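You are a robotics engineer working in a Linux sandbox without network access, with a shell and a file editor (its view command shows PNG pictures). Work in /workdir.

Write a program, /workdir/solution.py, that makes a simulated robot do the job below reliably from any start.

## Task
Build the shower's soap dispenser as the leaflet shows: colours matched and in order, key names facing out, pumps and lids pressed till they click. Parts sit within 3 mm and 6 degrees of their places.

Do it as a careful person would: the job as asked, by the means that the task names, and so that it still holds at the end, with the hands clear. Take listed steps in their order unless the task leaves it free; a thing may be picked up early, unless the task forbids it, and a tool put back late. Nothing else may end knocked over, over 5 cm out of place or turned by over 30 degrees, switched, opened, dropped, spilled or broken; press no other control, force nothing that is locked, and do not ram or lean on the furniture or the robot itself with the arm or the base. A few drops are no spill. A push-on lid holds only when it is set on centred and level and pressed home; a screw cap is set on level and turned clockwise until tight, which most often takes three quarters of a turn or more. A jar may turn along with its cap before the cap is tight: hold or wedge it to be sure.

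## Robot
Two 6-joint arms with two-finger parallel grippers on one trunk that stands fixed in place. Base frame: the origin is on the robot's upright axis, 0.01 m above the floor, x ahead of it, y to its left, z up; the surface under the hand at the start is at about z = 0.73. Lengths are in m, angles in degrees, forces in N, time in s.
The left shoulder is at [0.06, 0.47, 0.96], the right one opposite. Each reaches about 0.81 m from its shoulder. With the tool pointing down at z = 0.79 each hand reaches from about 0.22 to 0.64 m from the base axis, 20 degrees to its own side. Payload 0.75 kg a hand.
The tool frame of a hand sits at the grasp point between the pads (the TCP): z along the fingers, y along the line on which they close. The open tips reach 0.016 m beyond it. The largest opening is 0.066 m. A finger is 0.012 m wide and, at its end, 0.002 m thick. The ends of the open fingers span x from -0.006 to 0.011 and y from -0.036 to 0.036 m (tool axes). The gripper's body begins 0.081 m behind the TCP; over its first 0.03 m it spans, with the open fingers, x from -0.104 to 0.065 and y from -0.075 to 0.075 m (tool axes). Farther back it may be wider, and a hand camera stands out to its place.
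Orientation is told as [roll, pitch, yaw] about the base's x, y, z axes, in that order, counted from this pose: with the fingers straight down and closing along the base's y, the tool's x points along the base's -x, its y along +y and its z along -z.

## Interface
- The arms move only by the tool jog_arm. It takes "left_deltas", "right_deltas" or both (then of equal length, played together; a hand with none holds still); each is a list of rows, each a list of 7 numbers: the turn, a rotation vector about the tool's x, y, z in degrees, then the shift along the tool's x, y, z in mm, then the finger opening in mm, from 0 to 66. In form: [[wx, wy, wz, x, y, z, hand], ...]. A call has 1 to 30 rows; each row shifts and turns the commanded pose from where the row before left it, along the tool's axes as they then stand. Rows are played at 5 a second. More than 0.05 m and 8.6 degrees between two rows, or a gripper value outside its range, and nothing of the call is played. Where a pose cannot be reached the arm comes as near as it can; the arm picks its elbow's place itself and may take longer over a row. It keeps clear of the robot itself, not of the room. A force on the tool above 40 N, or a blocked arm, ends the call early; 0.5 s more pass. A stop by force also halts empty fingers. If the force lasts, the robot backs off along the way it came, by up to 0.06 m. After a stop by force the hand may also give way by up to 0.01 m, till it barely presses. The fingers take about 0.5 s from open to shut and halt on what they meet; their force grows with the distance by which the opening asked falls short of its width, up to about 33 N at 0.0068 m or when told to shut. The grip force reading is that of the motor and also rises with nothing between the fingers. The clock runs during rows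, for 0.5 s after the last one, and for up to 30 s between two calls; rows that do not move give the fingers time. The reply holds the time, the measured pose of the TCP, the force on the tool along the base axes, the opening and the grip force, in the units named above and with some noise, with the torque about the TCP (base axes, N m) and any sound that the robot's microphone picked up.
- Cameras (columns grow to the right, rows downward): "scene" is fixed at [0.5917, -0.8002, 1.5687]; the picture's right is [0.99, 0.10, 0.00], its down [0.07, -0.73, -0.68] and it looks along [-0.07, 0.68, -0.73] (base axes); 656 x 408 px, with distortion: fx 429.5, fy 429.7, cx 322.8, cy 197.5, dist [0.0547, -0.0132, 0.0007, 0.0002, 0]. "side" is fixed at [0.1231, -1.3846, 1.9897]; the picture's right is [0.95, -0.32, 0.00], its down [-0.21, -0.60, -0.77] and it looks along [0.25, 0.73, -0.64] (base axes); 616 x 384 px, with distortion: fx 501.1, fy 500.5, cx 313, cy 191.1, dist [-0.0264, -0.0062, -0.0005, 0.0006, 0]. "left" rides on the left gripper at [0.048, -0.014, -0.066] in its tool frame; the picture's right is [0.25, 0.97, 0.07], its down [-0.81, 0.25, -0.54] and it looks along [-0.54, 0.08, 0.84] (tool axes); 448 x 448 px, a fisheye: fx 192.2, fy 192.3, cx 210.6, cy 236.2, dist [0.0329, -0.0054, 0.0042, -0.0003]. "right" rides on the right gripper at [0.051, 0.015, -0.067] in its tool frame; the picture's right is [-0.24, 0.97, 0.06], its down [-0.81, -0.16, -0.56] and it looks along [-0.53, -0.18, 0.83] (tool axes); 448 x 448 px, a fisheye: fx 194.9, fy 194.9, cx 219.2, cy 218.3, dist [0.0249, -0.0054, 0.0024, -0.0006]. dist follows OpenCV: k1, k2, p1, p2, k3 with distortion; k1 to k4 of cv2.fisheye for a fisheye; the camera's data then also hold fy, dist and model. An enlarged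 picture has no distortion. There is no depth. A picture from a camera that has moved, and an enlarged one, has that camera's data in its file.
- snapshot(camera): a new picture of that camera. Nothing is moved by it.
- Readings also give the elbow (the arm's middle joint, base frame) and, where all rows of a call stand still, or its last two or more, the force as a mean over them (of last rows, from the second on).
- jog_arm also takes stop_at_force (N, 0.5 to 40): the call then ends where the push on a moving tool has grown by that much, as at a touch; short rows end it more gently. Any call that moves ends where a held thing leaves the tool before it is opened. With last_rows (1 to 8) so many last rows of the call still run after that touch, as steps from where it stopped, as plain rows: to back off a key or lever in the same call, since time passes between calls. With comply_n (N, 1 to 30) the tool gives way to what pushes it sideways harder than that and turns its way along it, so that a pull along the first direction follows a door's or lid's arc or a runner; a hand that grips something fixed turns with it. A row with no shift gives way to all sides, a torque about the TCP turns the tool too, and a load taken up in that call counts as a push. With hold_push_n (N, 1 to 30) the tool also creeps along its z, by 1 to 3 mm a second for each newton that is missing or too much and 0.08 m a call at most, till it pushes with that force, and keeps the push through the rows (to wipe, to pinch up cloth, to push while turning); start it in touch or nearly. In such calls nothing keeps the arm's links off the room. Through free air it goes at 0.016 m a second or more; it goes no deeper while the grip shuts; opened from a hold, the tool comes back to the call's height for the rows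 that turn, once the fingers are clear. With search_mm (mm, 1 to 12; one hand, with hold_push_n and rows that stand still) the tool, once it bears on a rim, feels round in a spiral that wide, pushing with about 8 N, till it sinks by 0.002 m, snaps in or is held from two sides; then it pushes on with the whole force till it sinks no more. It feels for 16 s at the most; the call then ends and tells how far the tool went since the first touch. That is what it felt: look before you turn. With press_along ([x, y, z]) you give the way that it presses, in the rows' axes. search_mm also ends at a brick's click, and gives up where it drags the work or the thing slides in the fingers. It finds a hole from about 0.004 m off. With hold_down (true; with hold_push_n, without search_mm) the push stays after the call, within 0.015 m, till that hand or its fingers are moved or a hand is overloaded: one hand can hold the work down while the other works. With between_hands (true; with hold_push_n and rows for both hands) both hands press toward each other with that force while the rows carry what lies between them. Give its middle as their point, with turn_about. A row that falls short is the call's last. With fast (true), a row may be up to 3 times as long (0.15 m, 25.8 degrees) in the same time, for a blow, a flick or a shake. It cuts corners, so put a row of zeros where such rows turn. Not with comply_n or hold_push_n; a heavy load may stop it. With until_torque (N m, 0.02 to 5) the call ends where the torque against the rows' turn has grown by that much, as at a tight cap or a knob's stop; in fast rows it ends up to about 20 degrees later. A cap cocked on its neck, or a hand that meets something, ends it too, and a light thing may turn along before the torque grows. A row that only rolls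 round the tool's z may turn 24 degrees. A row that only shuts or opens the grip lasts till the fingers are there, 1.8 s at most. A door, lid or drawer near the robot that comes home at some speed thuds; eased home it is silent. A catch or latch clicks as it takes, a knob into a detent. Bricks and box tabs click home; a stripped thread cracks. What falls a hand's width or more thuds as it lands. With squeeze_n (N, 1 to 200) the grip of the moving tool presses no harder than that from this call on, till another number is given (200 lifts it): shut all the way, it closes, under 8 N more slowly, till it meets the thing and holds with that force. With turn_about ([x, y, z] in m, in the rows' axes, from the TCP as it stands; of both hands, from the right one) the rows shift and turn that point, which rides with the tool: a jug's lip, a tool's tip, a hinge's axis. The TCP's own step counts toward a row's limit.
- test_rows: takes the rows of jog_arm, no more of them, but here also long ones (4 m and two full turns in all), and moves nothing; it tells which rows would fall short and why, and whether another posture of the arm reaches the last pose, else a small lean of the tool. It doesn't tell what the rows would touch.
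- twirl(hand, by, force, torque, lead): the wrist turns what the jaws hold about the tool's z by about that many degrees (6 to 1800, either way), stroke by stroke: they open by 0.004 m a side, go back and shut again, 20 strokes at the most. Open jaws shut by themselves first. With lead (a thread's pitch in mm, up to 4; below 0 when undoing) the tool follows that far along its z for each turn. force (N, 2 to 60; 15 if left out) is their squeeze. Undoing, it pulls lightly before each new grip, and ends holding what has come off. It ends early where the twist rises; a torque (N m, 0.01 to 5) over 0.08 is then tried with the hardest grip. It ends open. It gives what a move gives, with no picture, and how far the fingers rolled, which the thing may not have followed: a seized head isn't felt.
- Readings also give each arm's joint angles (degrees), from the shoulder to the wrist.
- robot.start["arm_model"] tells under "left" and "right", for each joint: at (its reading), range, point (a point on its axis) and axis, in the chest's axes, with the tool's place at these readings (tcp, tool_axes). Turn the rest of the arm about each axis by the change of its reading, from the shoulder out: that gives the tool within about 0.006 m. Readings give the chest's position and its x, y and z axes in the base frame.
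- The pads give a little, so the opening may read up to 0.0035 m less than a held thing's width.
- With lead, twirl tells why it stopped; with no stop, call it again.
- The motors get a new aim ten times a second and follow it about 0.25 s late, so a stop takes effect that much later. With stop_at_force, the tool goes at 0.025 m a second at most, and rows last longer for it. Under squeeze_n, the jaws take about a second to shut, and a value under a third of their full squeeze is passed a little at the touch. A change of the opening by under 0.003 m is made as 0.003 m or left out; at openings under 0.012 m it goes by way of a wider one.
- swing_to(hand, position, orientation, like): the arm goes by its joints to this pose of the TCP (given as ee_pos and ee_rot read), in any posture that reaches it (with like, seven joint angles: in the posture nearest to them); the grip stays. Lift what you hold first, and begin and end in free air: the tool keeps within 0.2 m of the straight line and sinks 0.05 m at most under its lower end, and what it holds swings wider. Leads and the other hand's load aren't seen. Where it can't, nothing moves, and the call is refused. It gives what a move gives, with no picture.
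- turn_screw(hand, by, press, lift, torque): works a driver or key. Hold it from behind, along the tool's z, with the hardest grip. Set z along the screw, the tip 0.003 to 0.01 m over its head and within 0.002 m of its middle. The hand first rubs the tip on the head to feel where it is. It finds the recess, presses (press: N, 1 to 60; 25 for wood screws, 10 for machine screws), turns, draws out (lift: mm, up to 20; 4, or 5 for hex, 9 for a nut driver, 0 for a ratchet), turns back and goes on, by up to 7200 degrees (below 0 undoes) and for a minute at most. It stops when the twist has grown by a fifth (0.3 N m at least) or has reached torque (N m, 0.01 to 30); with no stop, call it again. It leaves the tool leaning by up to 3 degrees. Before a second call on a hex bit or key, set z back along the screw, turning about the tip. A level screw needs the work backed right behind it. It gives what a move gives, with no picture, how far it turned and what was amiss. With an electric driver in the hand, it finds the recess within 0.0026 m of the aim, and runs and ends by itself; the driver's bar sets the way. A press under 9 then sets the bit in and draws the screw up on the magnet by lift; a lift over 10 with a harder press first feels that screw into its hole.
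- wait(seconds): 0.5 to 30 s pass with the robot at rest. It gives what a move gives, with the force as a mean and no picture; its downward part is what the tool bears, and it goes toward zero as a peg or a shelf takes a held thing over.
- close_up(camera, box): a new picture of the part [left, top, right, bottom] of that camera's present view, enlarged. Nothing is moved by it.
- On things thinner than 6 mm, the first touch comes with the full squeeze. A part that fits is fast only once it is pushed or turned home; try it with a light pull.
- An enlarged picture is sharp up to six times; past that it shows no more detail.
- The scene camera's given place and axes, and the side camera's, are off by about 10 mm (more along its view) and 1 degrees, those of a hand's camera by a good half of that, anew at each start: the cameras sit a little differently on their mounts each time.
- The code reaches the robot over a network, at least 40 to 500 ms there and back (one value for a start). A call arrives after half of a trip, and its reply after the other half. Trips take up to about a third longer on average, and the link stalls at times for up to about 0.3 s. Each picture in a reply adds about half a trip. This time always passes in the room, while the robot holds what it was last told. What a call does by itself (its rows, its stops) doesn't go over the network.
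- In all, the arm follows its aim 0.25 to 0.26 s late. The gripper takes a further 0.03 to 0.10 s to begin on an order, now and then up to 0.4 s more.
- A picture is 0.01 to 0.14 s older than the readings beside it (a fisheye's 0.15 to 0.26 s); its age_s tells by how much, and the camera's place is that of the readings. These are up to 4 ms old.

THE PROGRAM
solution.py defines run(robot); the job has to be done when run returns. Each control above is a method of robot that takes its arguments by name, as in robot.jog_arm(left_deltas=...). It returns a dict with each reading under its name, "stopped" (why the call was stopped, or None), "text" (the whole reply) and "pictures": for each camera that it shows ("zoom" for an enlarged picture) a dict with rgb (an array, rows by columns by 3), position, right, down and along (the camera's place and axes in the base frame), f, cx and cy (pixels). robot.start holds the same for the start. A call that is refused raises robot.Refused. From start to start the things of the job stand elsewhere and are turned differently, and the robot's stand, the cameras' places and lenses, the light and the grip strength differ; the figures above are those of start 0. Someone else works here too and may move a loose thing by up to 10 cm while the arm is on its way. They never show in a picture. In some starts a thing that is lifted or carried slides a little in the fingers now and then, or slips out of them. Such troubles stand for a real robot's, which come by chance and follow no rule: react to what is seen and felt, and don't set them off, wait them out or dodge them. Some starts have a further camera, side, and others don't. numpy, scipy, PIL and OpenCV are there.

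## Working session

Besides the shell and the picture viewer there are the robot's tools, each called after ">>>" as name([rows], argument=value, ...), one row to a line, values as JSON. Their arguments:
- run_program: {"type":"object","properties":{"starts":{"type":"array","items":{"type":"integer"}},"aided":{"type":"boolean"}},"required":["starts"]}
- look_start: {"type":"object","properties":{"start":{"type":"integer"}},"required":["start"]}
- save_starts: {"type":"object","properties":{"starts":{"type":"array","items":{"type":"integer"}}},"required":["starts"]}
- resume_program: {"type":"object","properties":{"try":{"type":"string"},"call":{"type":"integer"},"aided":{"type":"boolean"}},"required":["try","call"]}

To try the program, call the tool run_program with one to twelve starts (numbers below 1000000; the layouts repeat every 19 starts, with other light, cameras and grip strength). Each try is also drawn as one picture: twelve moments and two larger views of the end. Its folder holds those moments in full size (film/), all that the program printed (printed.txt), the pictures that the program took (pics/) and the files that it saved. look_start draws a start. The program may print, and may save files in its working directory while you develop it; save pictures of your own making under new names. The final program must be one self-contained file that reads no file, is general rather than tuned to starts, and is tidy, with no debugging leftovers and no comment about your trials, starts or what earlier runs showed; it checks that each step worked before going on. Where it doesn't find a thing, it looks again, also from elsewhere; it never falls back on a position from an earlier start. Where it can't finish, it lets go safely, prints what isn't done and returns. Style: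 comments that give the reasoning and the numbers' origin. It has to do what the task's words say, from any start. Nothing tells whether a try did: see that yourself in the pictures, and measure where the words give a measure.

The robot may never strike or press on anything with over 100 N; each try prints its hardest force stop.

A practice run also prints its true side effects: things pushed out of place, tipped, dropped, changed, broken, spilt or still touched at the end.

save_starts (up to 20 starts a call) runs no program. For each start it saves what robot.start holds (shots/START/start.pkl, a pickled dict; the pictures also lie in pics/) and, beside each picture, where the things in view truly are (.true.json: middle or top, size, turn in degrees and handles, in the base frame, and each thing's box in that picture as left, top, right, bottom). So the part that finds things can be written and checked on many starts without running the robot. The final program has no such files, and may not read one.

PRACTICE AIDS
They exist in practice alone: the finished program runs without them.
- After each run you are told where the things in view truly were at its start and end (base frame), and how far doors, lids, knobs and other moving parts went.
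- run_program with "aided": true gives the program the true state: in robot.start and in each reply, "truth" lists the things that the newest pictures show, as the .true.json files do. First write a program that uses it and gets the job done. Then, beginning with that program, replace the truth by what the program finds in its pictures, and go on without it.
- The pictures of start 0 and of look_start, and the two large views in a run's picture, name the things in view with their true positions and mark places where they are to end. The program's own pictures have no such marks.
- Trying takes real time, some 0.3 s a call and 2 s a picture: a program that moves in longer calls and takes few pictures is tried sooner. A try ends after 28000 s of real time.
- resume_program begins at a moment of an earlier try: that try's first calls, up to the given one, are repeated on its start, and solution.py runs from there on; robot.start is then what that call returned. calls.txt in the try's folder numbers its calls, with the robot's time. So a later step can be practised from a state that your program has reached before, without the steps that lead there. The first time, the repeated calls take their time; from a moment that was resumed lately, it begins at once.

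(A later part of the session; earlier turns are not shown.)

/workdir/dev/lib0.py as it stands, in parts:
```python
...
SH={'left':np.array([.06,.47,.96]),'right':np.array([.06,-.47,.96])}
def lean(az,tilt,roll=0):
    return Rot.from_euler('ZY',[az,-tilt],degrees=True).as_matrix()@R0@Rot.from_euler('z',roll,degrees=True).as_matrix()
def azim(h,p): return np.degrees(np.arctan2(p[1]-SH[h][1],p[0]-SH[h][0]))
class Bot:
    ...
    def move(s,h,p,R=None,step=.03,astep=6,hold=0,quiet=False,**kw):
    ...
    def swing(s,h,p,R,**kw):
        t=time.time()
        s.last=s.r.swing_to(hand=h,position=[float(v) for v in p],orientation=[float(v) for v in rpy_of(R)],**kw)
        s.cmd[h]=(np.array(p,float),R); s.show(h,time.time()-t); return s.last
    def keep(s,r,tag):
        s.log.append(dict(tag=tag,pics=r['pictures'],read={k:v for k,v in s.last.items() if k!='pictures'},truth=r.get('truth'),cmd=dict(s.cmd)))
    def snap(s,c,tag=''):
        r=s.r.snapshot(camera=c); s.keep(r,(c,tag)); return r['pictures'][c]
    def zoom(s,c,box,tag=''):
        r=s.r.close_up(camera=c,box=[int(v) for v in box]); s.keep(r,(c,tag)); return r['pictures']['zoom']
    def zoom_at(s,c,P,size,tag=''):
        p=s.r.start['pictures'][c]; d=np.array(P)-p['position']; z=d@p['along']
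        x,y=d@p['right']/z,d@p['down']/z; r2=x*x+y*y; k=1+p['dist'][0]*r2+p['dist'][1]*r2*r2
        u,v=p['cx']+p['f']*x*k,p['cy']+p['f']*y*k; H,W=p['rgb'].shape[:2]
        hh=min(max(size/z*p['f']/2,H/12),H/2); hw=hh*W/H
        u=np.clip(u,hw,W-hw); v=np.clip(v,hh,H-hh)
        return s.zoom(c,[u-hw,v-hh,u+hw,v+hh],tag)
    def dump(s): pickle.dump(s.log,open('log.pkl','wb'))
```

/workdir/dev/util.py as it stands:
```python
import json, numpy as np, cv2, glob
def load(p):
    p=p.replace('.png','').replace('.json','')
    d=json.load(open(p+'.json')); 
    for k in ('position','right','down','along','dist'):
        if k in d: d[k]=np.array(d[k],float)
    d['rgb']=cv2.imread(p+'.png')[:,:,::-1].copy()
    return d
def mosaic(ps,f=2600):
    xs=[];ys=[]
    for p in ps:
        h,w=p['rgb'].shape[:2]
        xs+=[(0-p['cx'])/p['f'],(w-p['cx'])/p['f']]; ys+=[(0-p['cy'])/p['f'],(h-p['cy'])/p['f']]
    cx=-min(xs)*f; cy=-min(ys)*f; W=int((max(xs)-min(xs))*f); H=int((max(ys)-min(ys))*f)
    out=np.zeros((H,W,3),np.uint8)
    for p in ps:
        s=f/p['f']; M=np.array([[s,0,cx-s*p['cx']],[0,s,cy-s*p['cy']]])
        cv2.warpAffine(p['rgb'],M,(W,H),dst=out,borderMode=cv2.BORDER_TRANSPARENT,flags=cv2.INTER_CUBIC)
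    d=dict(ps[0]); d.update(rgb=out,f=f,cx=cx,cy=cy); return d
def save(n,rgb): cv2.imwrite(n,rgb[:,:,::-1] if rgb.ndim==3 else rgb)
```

View /workdir/pics/grip.png

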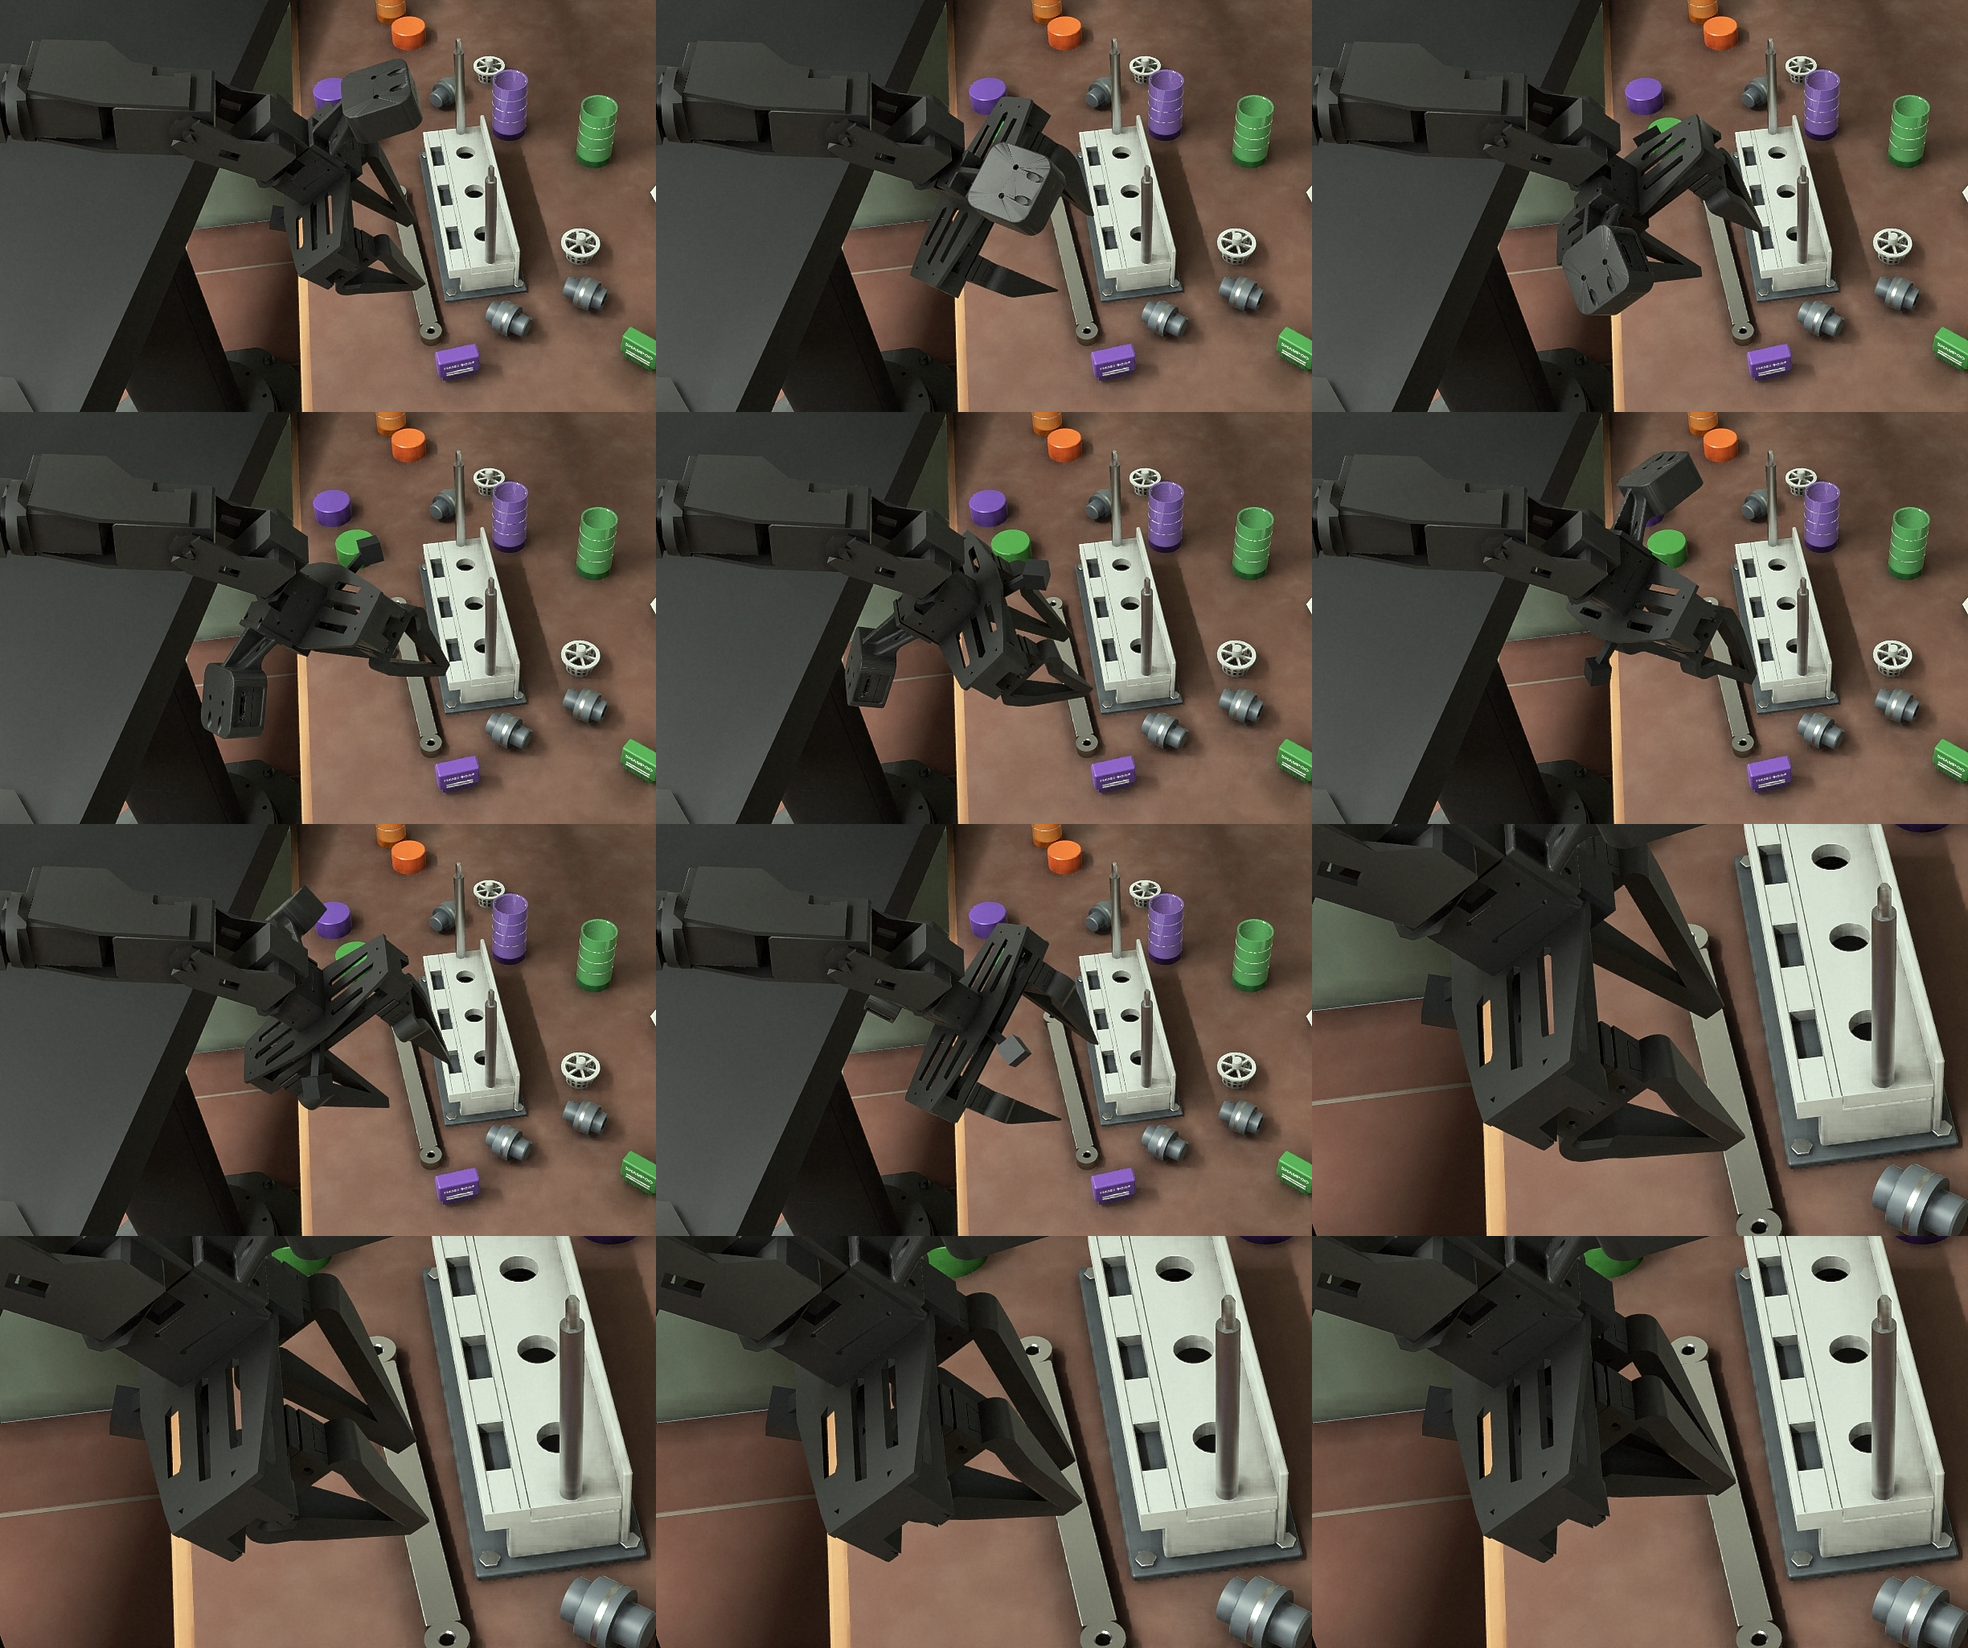

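View /workdir/pics/grip2.png

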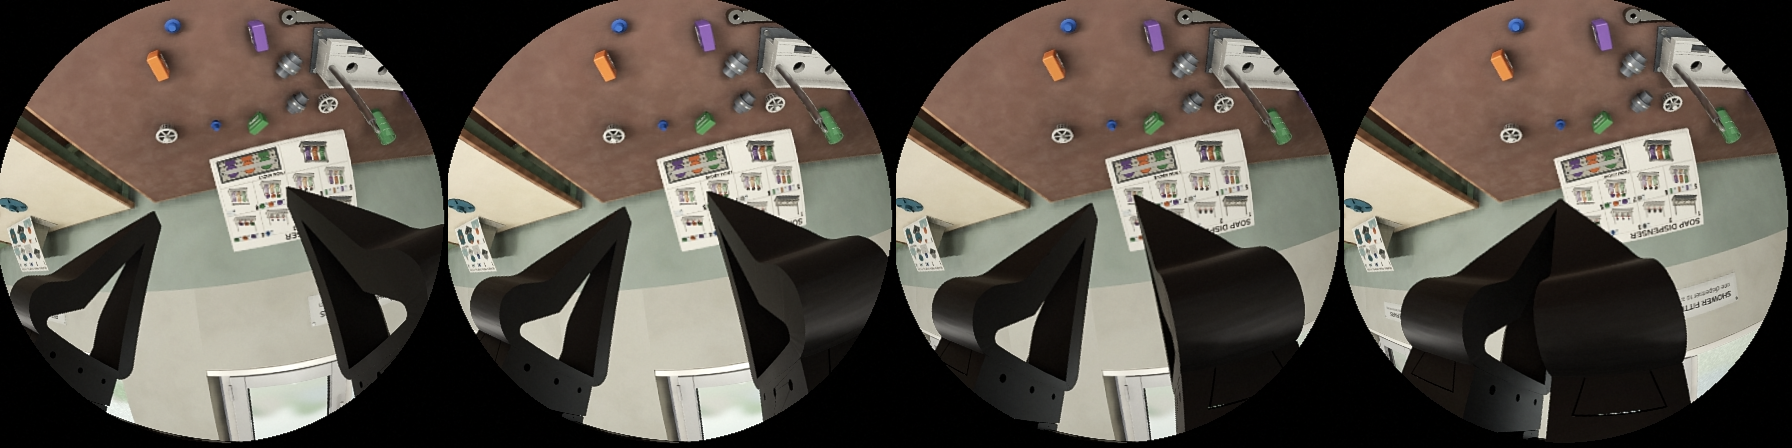

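```bash
cd /workdir; cat >> dev/lib0.py <<'E'
def fish(p,P):
    d=np.atleast_2d(P)-p['position']; x,y,z=d@p['right'],d@p['down'],d@p['along']; r=np.hypot(x,y)+1e-9; t=np.arctan2(r,z)
    k=p['dist']; td=t*(1+k[0]*t**2+k[1]*t**4+k[2]*t**6+k[3]*t**8)
    return np.c_[p['cx']+p['f']*td*x/r,p['cy']+p['f']*td*y/r]
def hand_zoom(b,h,p,P,size,tag=''):
    u,v=fish(p,P)[0]; hw=max(size/2/np.linalg.norm(P-p['position'])*p['f']+12,30)
    if np.hypot(u-p['cx'],v-p['cy'])+hw*1.2>230: return
    return b.zoom(h,np.clip([u-hw,v-hw,u+hw,v+hw],0,448),tag)
E
cat dev/lib0.py > solution.py; cat >> solution.py <<'E'
def run(robot):
    b=Bot(robot); rng=np.random.default_rng(1)
    b.keep(robot.start,'start')
    bar=[t for t in robot.start['truth'] if t['name']=='lock bar'][0]
    B={0.452:[.54,-.02],0.352:[.46,.22],0.321:[.47,.08]}[bar['centre'][0]]
    B=np.array(B+[.8])
    park={h:(np.array([.3,s*.5,1.08]),lean(0,0)) for h,s in (('left',1),('right',-1))}
    for h in SH: b.move(h,*park[h])
    for c in ('scene','side'):
        b.snap(c,'full'); b.zoom_at(c,B,.32,'base'); b.zoom_at(c,B,.6,'wide')
    for h,s in (('right',-1),('left',1)):
        for i in range(30):
            az=azim(h,B)+s*rng.uniform(-8,30); r=rng.uniform(.3,.58); tilt=rng.uniform(-15,15+(r-.3)*100)
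            P=np.r_[SH[h][:2]+r*np.array([np.cos(np.radians(az)),np.sin(np.radians(az))]),rng.uniform(.99,1.05)]
            R=lean(az,tilt)@Rot.from_euler('XZ',[rng.uniform(-20,20),rng.uniform(-60,60) if i%4 else rng.uniform(-130,130)],degrees=True).as_matrix()
            try: b.swing(h,P,R)
            except robot.Refused as e: print(e); continue
            b.move(h,P,quiet=True)
            p=b.snap(h,'cal'); hand_zoom(b,h,p,B,.3,'calz')
        b.swing(h,*park[h])
    b.dump()
E
```

```text
(no output)
```

>>> run_program(starts=[0,10,4], aided=true)

```text
start 0: the program ran to its end; ended at 170 s after 219 calls; force stops 0; side effects: none; picture: runs/008_start0/film.png
truly, at the start (base frame, m): check valve middle [0.509, -0.376, 0.743], turned 137.0 degrees; green push key middle [0.731, -0.217, 0.749], turned -32.0 degrees; green soap tank middle [0.68, 0.129, 0.775], turned 11.0 degrees; filling strainer middle [0.661, -0.06, 0.749], turned -77.0 degrees; check valve middle [0.478, 0.133, 0.743], turned 5.0 degrees; orange push key middle [0.571, -0.405, 0.749], turned -166.0 degrees; orange soap tank middle [0.339, 0.461, 0.775], turned -77.0 degrees; filling strainer middle [0.518, 0.301, 0.749], turned 22.0 degrees; check valve middle [0.742, -0.31, 0.743], turned 40.0 degrees; purple push key middle [0.525, -0.251, 0.749], turned 19.0 degrees; purple soap tank middle [0.556, 0.178, 0.775], turned 2.0 degrees; filling strainer middle [0.748, -0.423, 0.749], turned -36.0 degrees; lock bar middle [0.452, -0.091, 0.737], turned -72.0 degrees; soap pump middle [0.457, 0.234, 0.749], turned -122.0 degrees; green tank lid middle [0.34, 0.127, 0.745], turned -88.0 degrees; soap pump middle [0.667, -0.138, 0.749], turned 157.0 degrees
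truly, at the end (base frame, m): check valve middle [0.509, -0.376, 0.743], turned 137.0 degrees; green push key middle [0.731, -0.217, 0.749], turned -32.0 degrees; green soap tank middle [0.68, 0.129, 0.775], turned 11.0 degrees; filling strainer middle [0.661, -0.06, 0.749], turned -77.0 degrees; check valve middle [0.478, 0.133, 0.743], turned 5.0 degrees; orange push key middle [0.571, -0.405, 0.749], turned -166.0 degrees; orange soap tank middle [0.339, 0.461, 0.775], turned -77.0 degrees; filling strainer middle [0.518, 0.301, 0.749], turned 22.0 degrees; check valve middle [0.742, -0.31, 0.743], turned 40.0 degrees; purple push key middle [0.525, -0.251, 0.749], turned 19.0 degrees; purple soap tank middle [0.556, 0.178, 0.775], turned 2.0 degrees; filling strainer middle [0.748, -0.423, 0.749], turned -36.0 degrees; lock bar middle [0.452, -0.091, 0.737], turned -72.0 degrees; soap pump middle [0.457, 0.234, 0.749], turned -122.0 degrees; green tank lid middle [0.34, 0.127, 0.745], turned -88.0 degrees; soap pump middle [0.667, -0.138, 0.749], turned 157.0 degrees
w 0.066 None
left t=130.3 real 0.8 cmd [0.3302 0.1639 1.0425] err [-2.5  3.2 -7.3] [ 0.8  1.1 -0.5] F [-2.9, 4.6, -1.5] q [50.0, 10.5, 0.0, 81.3, -2.9, 90.7, 51.0] w 0.066 None
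left t=133.0 real 0.9 cmd [0.5101 0.3205 0.9968] err [-2.3  2.1 -8.7] [ 0.7  1.4 -0.5] F [-8.0, 2.0, -2.3] q [18.9, 32.0, 0.0, 57.8, -1.5, 101.2, 105.8] w 0.066 None
left t=136.8 real 1.5 cmd [0.471  0.2367 1.0384] err [ 0.8  2.9 -8.4] [0.8 1.1 0.8] F [-8.7, 5.4, -3.6] q [24.9, 37.1, 0.0, 42.2, 11.4, 115.9, -48.6] w 0.066 None
left t=139.2 real 0.8 cmd [0.4957 0.2372 0.9914] err [ -0.2   0.1 -14.9] [0.7 1.9 0.4] F [6.4, -5.0, 2.9] q [34.5, 36.7, 0.0, 53.2, -16.2, 100.5, -51.9] w 0.066 None
it found no way there; nothing moved
left t=141.9 real 0.8 cmd [0.3918 0.16   1.0199] err [  1.8   1.  -13.4] [ 1.7  1.1 -0.5] F [5.7, -3.9, 2.1] q [44.4, 13.5, 0.0, 83.0, -3.7, 75.3, -18.0] w 0.066 None
left t=144.3 real 0.8 cmd [0.4699 0.3458 0.9934] err [ -1.   -1.1 -11.2] [ 0.7  1.6 -0.8] F [5.9, -2.7, 0.5] q [19.6, 3.0, 0.0, 103.7, -6.6, 54.5, -1.6] w 0.066 None
left t=146.8 real 0.9 cmd [0.3804 0.2849 1.0468] err [-0.6  2.7 -9.3] [1.  1.3 0.6] F [-2.7, 2.3, -2.5] q [26.7, 3.1, 0.0, 90.8, 5.6, 88.3, -13.2] w 0.066 None
left t=149.5 real 0.8 cmd [0.2575 0.2251 0.9983] err [ 2.6  1.3 -7.2] [ 0.9  0.8 -0.2] F [4.4, -3.8, 0.7] q [39.9, 1.0, 0.0, 104.8, 17.1, 87.5, 47.0] w 0.066 None
left t=152.4 real 1.0 cmd [0.3034 0.268  0.9928] err [ 0.3  0.9 -6.7] [0.9 1.3 0.1] F [3.9, -3.2, 1.0] q [50.5, -7.0, 0.0, 114.2, -18.3, 73.4, 126.0] w 0.066 None
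left t=156.1 real 1.4 cmd [0.396  0.1538 1.006 ] err [-5.   2.4 -9.6] [1.1 1.1 0.4] F [-4.9, 3.0, -1.4] q [48.1, 7.1, 0.0, 96.2, -12.5, 57.6, -27.3] w 0.066 None
left t=158.4 real 0.7 cmd [0.3635 0.3269 1.0399] err [ 0.4 -3.6 -7.3] [ 0.7  1.  -0.9] F [3.6, -2.9, 0.9] q [34.2, -9.9, 0.0, 108.0, -15.1, 73.6, -2.8] w 0.066 None
left t=160.6 real 0.6 cmd [0.3152 0.2046 1.0213] err [-1.   4.3 -7.4] [1.1 0.8 0.5] F [-3.9, 3.7, -2.5] q [46.3, 0.3, 0.0, 98.5, -1.1, 79.3, -4.2] w 0.066 None
left t=163.8 real 1.2 cmd [0.4231 0.1006 1.0448] err [-2.6 -0.9 -9.6] [ 1.   0.8 -0.8] F [-7.3, 7.6, -4.7] q [45.6, 38.6, 0.0, 36.4, 0.5, 106.9, 50.5] w 0.066 None
left t=166.6 real 0.9 cmd [0.3575 0.1514 1.0274] err [  2.3   0.5 -13.1] [ 1.2  1.5 -0.1] F [4.6, -5.6, 1.3] q [46.6, 15.9, 0.0, 77.6, 0.2, 87.1, 55.0] w 0.066 None
left t=169.7 real 1.1 cmd [0.3  0.5  1.08] err [ 2.1 -1.5 -3.7] [0.1 0.8 0.1] F [3.7, -1.1, 2.0] q [-6.6, -21.2, 0.0, 108.3, -0.2, 93.7, -6.5] w 0.066 None

start 10: the program ran to its end; ended at 206 s after 212 calls; force stops 0; side effects: none; picture: runs/008_start10/film.png
truly, at the start (base frame, m): check valve middle [0.579, 0.067, 0.748], turned -127.0 degrees; green push key middle [0.689, 0.678, 0.754], turned -6.0 degrees; green soap tank middle [0.631, 0.348, 0.781], turned -104.0 degrees; filling strainer middle [0.641, 0.262, 0.754], turned -105.0 degrees; check valve middle [0.417, 0.045, 0.748], turned 90.0 degrees; orange push key middle [0.436, 0.39, 0.754], turned -122.0 degrees; orange soap tank middle [0.425, 0.701, 0.781], turned 13.0 degrees; filling strainer middle [0.352, 0.431, 0.754], turned -33.0 degrees; check valve middle [0.305, 0.041, 0.748], turned -17.0 degrees; purple push key middle [0.568, 0.687, 0.754], turned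 15.0 degrees; purple soap tank middle [0.53, 0.52, 0.781], turned -12.0 degrees; filling strainer middle [0.482, 0.016, 0.754], turned -36.0 degrees; lock bar middle [0.352, 0.246, 0.742], turned -96.0 degrees; soap pump middle [0.468, -0.091, 0.754], turned -57.0 degrees; green tank lid middle [0.448, 0.53, 0.75], turned 76.0 degrees; soap pump middle [0.612, 0.129, 0.754], turned -103.0 degrees
truly, at the end (base frame, m): check valve middle [0.579, 0.067, 0.748], turned -127.0 degrees; green push key middle [0.689, 0.678, 0.754], turned -6.0 degrees; green soap tank middle [0.631, 0.348, 0.781], turned -104.0 degrees; filling strainer middle [0.641, 0.262, 0.754], turned -105.0 degrees; check valve middle [0.417, 0.045, 0.748], turned 90.0 degrees; orange push key middle [0.436, 0.39, 0.754], turned -122.0 degrees; orange soap tank middle [0.425, 0.701, 0.781], turned 13.0 degrees; filling strainer middle [0.352, 0.431, 0.754], turned -33.0 degrees; check valve middle [0.305, 0.041, 0.748], turned -17.0 degrees; purple push key middle [0.568, 0.687, 0.754], turned 15.0 degrees; purple soap tank middle [0.53, 0.52, 0.781], turned -12.0 degrees; filling strainer middle [0.482, 0.016, 0.754], turned -36.0 degrees; lock bar middle [0.352, 0.246, 0.742], turned -96.0 degrees; soap pump middle [0.468, -0.091, 0.754], turned -57.0 degrees; green tank lid middle [0.448, 0.53, 0.75], turned 76.0 degrees; soap pump middle [0.612, 0.129, 0.754], turned -103.0 degrees
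e
left t=157.4 real 0.9 cmd [0.3945 0.2359 1.0425] err [-3.5  2.7 -7.8] [ 0.7  1.4 -0.5] F [-4.8, 4.5, -2.5] q [36.4, 10.5, 0.0, 81.4, -2.9, 90.8, 51.0] w 0.066 None
left t=160.9 real 0.9 cmd [0.5326 0.4304 0.9968] err [-2.6  1.1 -8.6] [ 0.2  1.  -0.2] F [-9.0, 0.8, -2.7] q [5.2, 31.6, 0.0, 58.4, -1.4, 100.5, 106.0] w 0.066 None
left t=165.3 real 1.5 cmd [0.5143 0.3397 1.0384] err [-0.3  2.9 -8.7] [0.6 1.2 0.8] F [-4.8, 1.2, -1.4] q [11.4, 36.9, 0.0, 42.5, 11.4, 115.7, -48.7] w 0.066 None
left t=168.5 real 0.7 cmd [0.5382 0.346  0.9914] err [  0.1  -0.3 -16.6] [0.2 2.  0.8] F [9.8, -4.0, 1.0] q [20.9, 36.9, 0.0, 53.2, -16.2, 100.5, -51.4] w 0.066 None
it found no way there; nothing moved
left t=171.7 real 0.7 cmd [0.4553 0.2466 1.0199] err [  1.9   1.2 -13.9] [ 1.1  1.8 -0.2] F [6.1, -3.6, 0.8] q [30.7, 13.7, 0.0, 82.8, -3.4, 75.4, -17.9] w 0.066 None
left t=174.9 real 0.8 cmd [0.4876 0.4456 0.9934] err [ -0.1  -1.8 -11.4] [ 0.3  1.9 -0.6] F [5.7, -1.0, 0.0] q [6.0, 3.3, 0.0, 103.3, -6.7, 54.9, -1.5] w 0.066 None
left t=177.8 real 0.9 cmd [0.4149 0.3653 1.0468] err [ -1.6   2.8 -10.4] [0.7 1.6 0.7] F [-3.5, 0.9, -2.3] q [13.0, 3.1, 0.0, 91.0, 5.6, 88.1, -13.2] w 0.066 None
left t=181.2 real 0.9 cmd [0.3095 0.2784 0.9983] err [ 2.8  1.8 -6.3] [ 0.7  0.9 -0.2] F [5.1, -2.4, 0.3] q [26.2, 1.0, 0.0, 104.7, 17.1, 87.6, 47.0] w 0.066 None
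left t=185.0 real 1.2 cmd [0.3441 0.3308 0.9928] err [ 0.1  1.  -6.6] [ 0.4  1.4 -0. ] F [4.2, -1.6, 0.0] q [36.9, -7.2, 0.0, 114.3, -18.2, 73.1, 125.8] w 0.066 None
left t=189.3 real 1.5 cmd [0.4609 0.2416 1.006 ] err [-5.5  1.  -9.8] [ 0.8  1.4 -0. ] F [-4.6, 1.9, -1.1] q [34.4, 7.1, 0.0, 96.2, -12.3, 57.5, -27.8] w 0.066 None
left t=191.8 real 0.7 cmd [0.3886 0.4022 1.0399] err [ 1.3 -3.2 -7.1] [ 0.3  1.2 -0.8] F [5.2, -1.2, 1.6] q [20.6, -9.9, 0.0, 107.9, -14.9, 73.7, -2.7] w 0.066 None
left t=194.6 real 0.7 cmd [0.3704 0.272  1.0213] err [-2.4  4.1 -7.6] [0.7 0.8 0.6] F [-4.3, 2.4, -2.7] q [32.8, 0.2, 0.0, 98.7, -1.1, 79.0, -4.0] w 0.066 None
left t=198.5 real 1.3 cmd [0.4997 0.1962 1.0448] err [ -2.5  -1.4 -10.4] [ 1.   1.1 -0.9] F [-10.3, 5.7, -3.8] q [32.0, 38.7, 0.0, 36.4, 0.4, 107.0, 50.4] w 0.066 None
left t=202.0 real 1.1 cmd [0.424  0.2302 1.0274] err [  1.8   0.5 -13.4] [0.9 1.5 0. ] F [6.4, -3.7, 1.1] q [33.2, 15.8, 0.0, 77.7, 0.1, 86.8, 55.3] w 0.066 None
left t=205.4 real 1.0 cmd [0.3  0.5  1.08] err [ 2.6 -1.1 -3.6] [-0.   0.7  0.2] F [4.5, -0.7, 2.1] q [-6.8, -21.2, 0.0, 108.4, -0.1, 93.5, -6.6] w 0.066 None

start 4: the program ran to its end; ended at 176 s after 211 calls; force stops 0; side effects: none; picture: runs/008_start4/film.png
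truly, at the start (base frame, m): check valve middle [0.579, -0.364, 0.748], turned -167.0 degrees; green push key middle [0.684, 0.327, 0.754], turned 129.0 degrees; green soap tank middle [0.446, 0.347, 0.78], turned -147.0 degrees; filling strainer middle [0.777, 0.461, 0.754], turned 7.0 degrees; check valve middle [0.413, 0.126, 0.748], turned 73.0 degrees; orange push key middle [0.469, -0.075, 0.754], turned -40.0 degrees; orange soap tank middle [0.477, 0.56, 0.78], turned 76.0 degrees; filling strainer middle [0.408, -0.245, 0.754], turned -12.0 degrees; check valve middle [0.689, 0.543, 0.748], turned 62.0 degrees; purple push key middle [0.566, -0.053, 0.754], turned 137.0 degrees; purple soap tank middle [0.615, 0.045, 0.78], turned 160.0 degrees; filling strainer middle [0.622, -0.138, 0.754], turned 132.0 degrees; lock bar middle [0.321, 0.074, 0.742], turned -102.0 degrees; soap pump middle [0.577, 0.325, 0.754], turned -39.0 degrees; green tank lid middle [0.504, 0.385, 0.75], turned -99.0 degrees; soap pump middle [0.41, -0.324, 0.754], turned -174.0 degrees
truly, at the end (base frame, m): check valve middle [0.579, -0.364, 0.748], turned -167.0 degrees; green push key middle [0.684, 0.327, 0.754], turned 129.0 degrees; green soap tank middle [0.446, 0.347, 0.78], turned -147.0 degrees; filling strainer middle [0.777, 0.461, 0.754], turned 7.0 degrees; check valve middle [0.413, 0.126, 0.748], turned 73.0 degrees; orange push key middle [0.469, -0.075, 0.754], turned -40.0 degrees; orange soap tank middle [0.477, 0.56, 0.78], turned 76.0 degrees; filling strainer middle [0.408, -0.245, 0.754], turned -12.0 degrees; check valve middle [0.689, 0.543, 0.748], turned 62.0 degrees; purple push key middle [0.566, -0.053, 0.754], turned 137.0 degrees; purple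 soap tank middle [0.615, 0.045, 0.78], turned 160.0 degrees; filling strainer middle [0.622, -0.138, 0.754], turned 132.0 degrees; lock bar middle [0.321, 0.074, 0.742], turned -102.0 degrees; soap pump middle [0.577, 0.325, 0.754], turned -39.0 degrees; green tank lid middle [0.504, 0.385, 0.75], turned -99.0 degrees; soap pump middle [0.41, -0.324, 0.754], turned -174.0 degrees
None
left t=135.5 real 0.9 cmd [0.3408 0.1736 1.0425] err [-2.3  3.3 -8.1] [ 0.9  1.5 -0.2] F [-3.9, 4.4, -2.0] q [47.8, 10.8, 0.0, 81.1, -2.8, 91.1, 51.1] w 0.066 None
left t=138.3 real 0.9 cmd [0.5151 0.3365 0.9968] err [-2.5  2.2 -8.3] [ 0.6  1.3 -0.5] F [-9.8, 4.0, -2.7] q [16.9, 31.9, 0.0, 57.9, -1.6, 101.1, 105.7] w 0.066 None
left t=142.2 real 1.5 cmd [0.479  0.2513 1.0384] err [ 0.   2.9 -8.6] [1.  1.1 0.8] F [-10.9, 4.5, -3.8] q [23.0, 37.0, 0.0, 42.2, 11.1, 115.9, -48.6] w 0.066 None
left t=144.9 real 0.8 cmd [0.5036 0.2527 0.9914] err [  0.6  -0.6 -18.2] [0.8 2.1 0.5] F [9.4, -5.5, 1.3] q [32.5, 37.2, 0.0, 53.1, -16.3, 100.4, -51.7] w 0.066 None
it found no way there; nothing moved
left t=147.7 real 0.8 cmd [0.4025 0.1719 1.0199] err [  2.7   1.2 -13.2] [ 1.6  1.2 -0.5] F [5.3, -4.0, 1.6] q [42.3, 13.5, 0.0, 82.9, -3.7, 75.2, -18.1] w 0.066 None
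left t=150.3 real 0.8 cmd [0.474  0.3604 0.9934] err [ -0.2   0.  -11.4] [ 0.5  1.7 -0.5] F [5.5, -2.1, 0.5] q [17.3, 3.2, 0.0, 103.5, -6.5, 54.7, -1.7] w 0.066 None
left t=152.9 real 0.8 cmd [0.3867 0.2963 1.0468] err [ -0.7   3.1 -13.1] [1.  1.5 0.5] F [-2.2, 0.3, -2.9] q [24.6, 3.3, 0.0, 91.2, 5.6, 87.9, -13.3] w 0.066 None
left t=155.8 real 0.9 cmd [0.266  0.2322 0.9983] err [ 2.8  1.2 -6.9] [ 0.8  0.7 -0.1] F [5.6, -3.0, 0.0] q [37.8, 1.0, 0.0, 104.8, 17.2, 87.5, 47.1] w 0.066 None
left t=158.6 real 1.0 cmd [0.3104 0.2767 0.9928] err [ 0.1  0.6 -6.2] [0.8 1.  0.1] F [3.6, -3.7, 0.5] q [48.7, -7.1, 0.0, 114.2, -18.5, 73.3, 126.2] w 0.066 None
left t=162.6 real 1.5 cmd [0.4069 0.1659 1.006 ] err [ -4.4   2.9 -10. ] [0.9 1.  0.2] F [-3.7, 4.0, -1.4] q [45.8, 7.0, 0.0, 96.4, -12.3, 57.2, -27.7] w 0.066 None
left t=165.0 real 0.7 cmd [0.3683 0.3377 1.0399] err [ 0.9 -2.8 -6.3] [ 0.3  1.1 -0.7] F [5.3, -2.1, 1.8] q [31.9, -10.0, 0.0, 107.8, -14.8, 73.8, -3.0] w 0.066 None
left t=167.2 real 0.6 cmd [0.3244 0.2138 1.0213] err [-1.8  4.4 -7.7] [1.  0.6 0.3] F [-4.9, 3.6, -2.0] q [44.5, 0.2, 0.0, 98.8, -1.2, 79.1, -4.1] w 0.066 None
left t=170.5 real 1.1 cmd [0.4359 0.1136 1.0448] err [-1.9 -0.2 -9.2] [ 1.   1.1 -0.6] F [-8.5, 6.8, -3.5] q [43.4, 38.8, 0.0, 36.0, 0.7, 107.3, 50.5] w 0.066 None
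left t=173.2 real 1.0 cmd [0.3685 0.1621 1.0274] err [  2.3  -0.  -12.7] [ 1.3  1.2 -0.3] F [6.0, -4.6, 1.6] q [44.8, 15.9, 0.0, 77.4, -0.1, 87.1, 55.0] w 0.066 None
left t=176.1 real 1.0 cmd [0.3  0.5  1.08] err [ 2.  -1.2 -3.6] [0.2 0.8 0.3] F [4.5, 0.4, 2.8] q [-6.6, -21.3, 0.0, 108.4, -0.3, 93.7, -6.4] w 0.066 None
```

```bash
cd /workdir; ls runs; df -h . | tail -1
```

```text
002_start0
003_start0
004_start0
005_start10
006_start0
007_start0
008_start0
008_start10
008_start4
/dev/vda        252G  1.8G   80G   3% /
```

```bash
cd /workdir; cat dev/lib0.py > solution.py; cat >> solution.py <<'E'
def run(robot):
    b=Bot(robot)
    b.keep(robot.start,'start')
    park={h:(np.array([.3,s*.5,1.08]),lean(0,0)) for h,s in (('left',1),('right',-1))}
    for h in SH: b.move(h,*park[h])
    T=dict(valve=([.509,-.376,.743],.04),okey=([.571,-.405,.749],.06),pkey=([.525,-.251,.749],.06),pump=([.667,-.138,.749],.06),pump2=([.578,-.19,.749],.06),strainer=([.748,-.423,.749],.06),
      valve2=([.742,-.31,.743],.04),gkey=([.731,-.217,.749],.06),base=([.54,-.02,.8],.3),bend=([.57,-.12,.77],.13),bend2=([.505,.08,.77],.13),post=([.575,-.12,.9],.06),barend=([.489,-.204,.737],.05),lid=([.34,.127,.745],.07),tank=([.339,.461,.775],.11),ptank=([.556,.178,.775],.11))
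    def view(h,P,tilt,names,daz=0):
        P=np.array(P); b.move(h,P,lean(azim(h,P)+daz,tilt),hold=2,quiet=True); p=b.snap(h,'full')
        for n in names: hand_zoom(b,h,p,np.array(T[n][0]),T[n][1],n)
    h='right'
    view(h,[.44,-.46,.9],30,[])
    view(h,[.44,-.46,.775],30,['valve','okey','pkey'],25)
    view(h,[.44,-.32,.80],30,['valve','pkey','barend','bend','pump2'],20)
    view(h,[.40,-.18,.82],25,['base','bend','bend2','barend'],10)
    view(h,[.40,-.18,.92],25,['base','bend','bend2','post'],10)
    view(h,[.55,-.27,.92],20,['base','bend','post','pump2','pump'],40)
    view(h,[.6,-.29,.83],25,['pump2','pump','bend','gkey','valve2'],20)
    view(h,[.68,-.47,.85],40,['strainer'])
    view(h,[.69,-.47,.80],45,['strainer','valve2'],15)
    view(h,[.69,-.45,.95],40,['strainer'])
    view(h,[.52,-.08,1.0],25,['base','bend'])
    b.move(h,*park[h])
    h='left'
    view(h,[.38,.47,.92],0,['tank'])
    view(h,[.39,.475,.86],0,['tank'])
    view(h,[.3,.3,.9],0,['tank','lid'])
    view(h,[.36,.07,.9],10,['lid','base','bend2'],30)
    view(h,[.36,.05,.83],20,['base','bend2','bend'],50)
    view(h,[.45,.1,1.0],10,['base','bend2','ptank'],0)
    b.dump()
E
```

```text
(no output)
```

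>>> run_program(starts=[0], aided=true)

```text
start 0: the program ran to its end; ended at 58 s after 79 calls; force stops 0; side effects: none; picture: runs/009_start0/film.png
truly, at the start (base frame, m): check valve middle [0.509, -0.376, 0.743], turned 137.0 degrees; green push key middle [0.731, -0.217, 0.749], turned -32.0 degrees; green soap tank middle [0.68, 0.129, 0.775], turned 11.0 degrees; filling strainer middle [0.661, -0.06, 0.749], turned -77.0 degrees; check valve middle [0.478, 0.133, 0.743], turned 5.0 degrees; orange push key middle [0.571, -0.405, 0.749], turned -166.0 degrees; orange soap tank middle [0.339, 0.461, 0.775], turned -77.0 degrees; filling strainer middle [0.518, 0.301, 0.749], turned 22.0 degrees; check valve middle [0.742, -0.31, 0.743], turned 40.0 degrees; purple push key middle [0.525, -0.251, 0.749], turned 19.0 degrees; purple soap tank middle [0.556, 0.178, 0.775], turned 2.0 degrees; filling strainer middle [0.748, -0.423, 0.749], turned -36.0 degrees; lock bar middle [0.452, -0.091, 0.737], turned -72.0 degrees; soap pump middle [0.457, 0.234, 0.749], turned -122.0 degrees; green tank lid middle [0.34, 0.127, 0.745], turned -88.0 degrees; soap pump middle [0.667, -0.138, 0.749], turned 157.0 degrees
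truly, at the end (base frame, m): check valve middle [0.509, -0.376, 0.743], turned 137.0 degrees; green push key middle [0.731, -0.217, 0.749], turned -32.0 degrees; green soap tank middle [0.68, 0.129, 0.775], turned 11.0 degrees; filling strainer middle [0.661, -0.06, 0.749], turned -77.0 degrees; check valve middle [0.478, 0.133, 0.743], turned 5.0 degrees; orange push key middle [0.571, -0.405, 0.749], turned -166.0 degrees; orange soap tank middle [0.339, 0.461, 0.775], turned -77.0 degrees; filling strainer middle [0.518, 0.301, 0.749], turned 22.0 degrees; check valve middle [0.742, -0.31, 0.743], turned 40.0 degrees; purple push key middle [0.525, -0.251, 0.749], turned 19.0 degrees; purple soap tank middle [0.556, 0.178, 0.775], turned 2.0 degrees; filling strainer middle [0.748, -0.423, 0.749], turned -36.0 degrees; lock bar middle [0.452, -0.091, 0.737], turned -72.0 degrees; soap pump middle [0.457, 0.234, 0.749], turned -122.0 degrees; green tank lid middle [0.34, 0.127, 0.745], turned -88.0 degrees; soap pump middle [0.667, -0.138, 0.749], turned 157.0 degrees
left t=3.4 real 1.6 cmd [0.3  0.5  1.08] err [-0.5  0.5 -4.2] [-0.9  0.6  0.3] F [2.2, 0.0, -0.2] q [-7.9, -21.7, 0.0, 108.9, 0.8, 93.6, -7.6] w 0.066 None
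right t=6.4 real 1.4 cmd [ 0.3  -0.5   1.08] err [ 0.2  0.6 -2.4] [ 1.   0.2 -0.1] F [3.4, -0.2, 1.5] q [-7.8, -21.8, 0.0, 108.6, 0.9, 93.5, -7.7] w 0.066 None
right t=42.0 real 2.0 cmd [ 0.3  -0.5   1.08] err [ 0.5  1.4 -1.8] [ 1.3 -0.4 -0.1] F [3.4, 0.7, 2.4] q [-7.9, -22.2, 0.0, 108.8, 1.3, 93.2, -7.7] w 0.066 None
```

```bash
cd /workdir; cat >> dev/util.py <<'E'
import pickle
def sheet(ims,name,cols=4,labels=None,size=None):
    out=[]
    H=max(i.shape[0] for i in ims) if size is None else size[1]; W=max(i.shape[1] for i in ims) if size is None else size[0]
    for k,i in enumerate(ims):
        if i.ndim==2: i=np.dstack([i]*3)
        s=min(H/i.shape[0],W/i.shape[1])
        if size is not None and abs(s-1)>1e-3: i=cv2.resize(i,(int(i.shape[1]*s),int(i.shape[0]*s)),interpolation=cv2.INTER_AREA if s<1 else cv2.INTER_CUBIC)
        o=np.zeros((H,W,3),np.uint8); o[:i.shape[0],:i.shape[1]]=i
        if labels: cv2.putText(o,str(labels[k]),(4,14),0,.5,(255,255,0),1)
        out.append(o)
    while len(out)%cols: out.append(out[0]*0)
    save(name,np.vstack([np.hstack(out[i:i+cols]) for i in range(0,len(out),cols)]))
def pic(e): return list(e['pics'].values())[0]
E
D=$(ls -d runs/*|tail -1); python3 -c "
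import sys; sys.path.insert(0,'dev')
from util import *
L=pickle.load(open('$D/log.pkl','rb'))
I=[i for i,e in enumerate(L) if i and e['tag'][1] not in('full','base','bend','bend2','post')]
sheet([pic(L[i])['rgb'][::-1,::-1] for i in I],'pics/a.png',5,[(i,L[i]['tag'][1]) for i in I],(380,380))
I=[i for i,e in enumerate(L) if i and e['tag'][1] in('base','bend','bend2','post')]
sheet([pic(L[i])['rgb'][::-1,::-1] for i in I],'pics/b.png',5,[(i,L[i]['tag'][1]) for i in I],(380,380))
"
```

```text
(no output)
```

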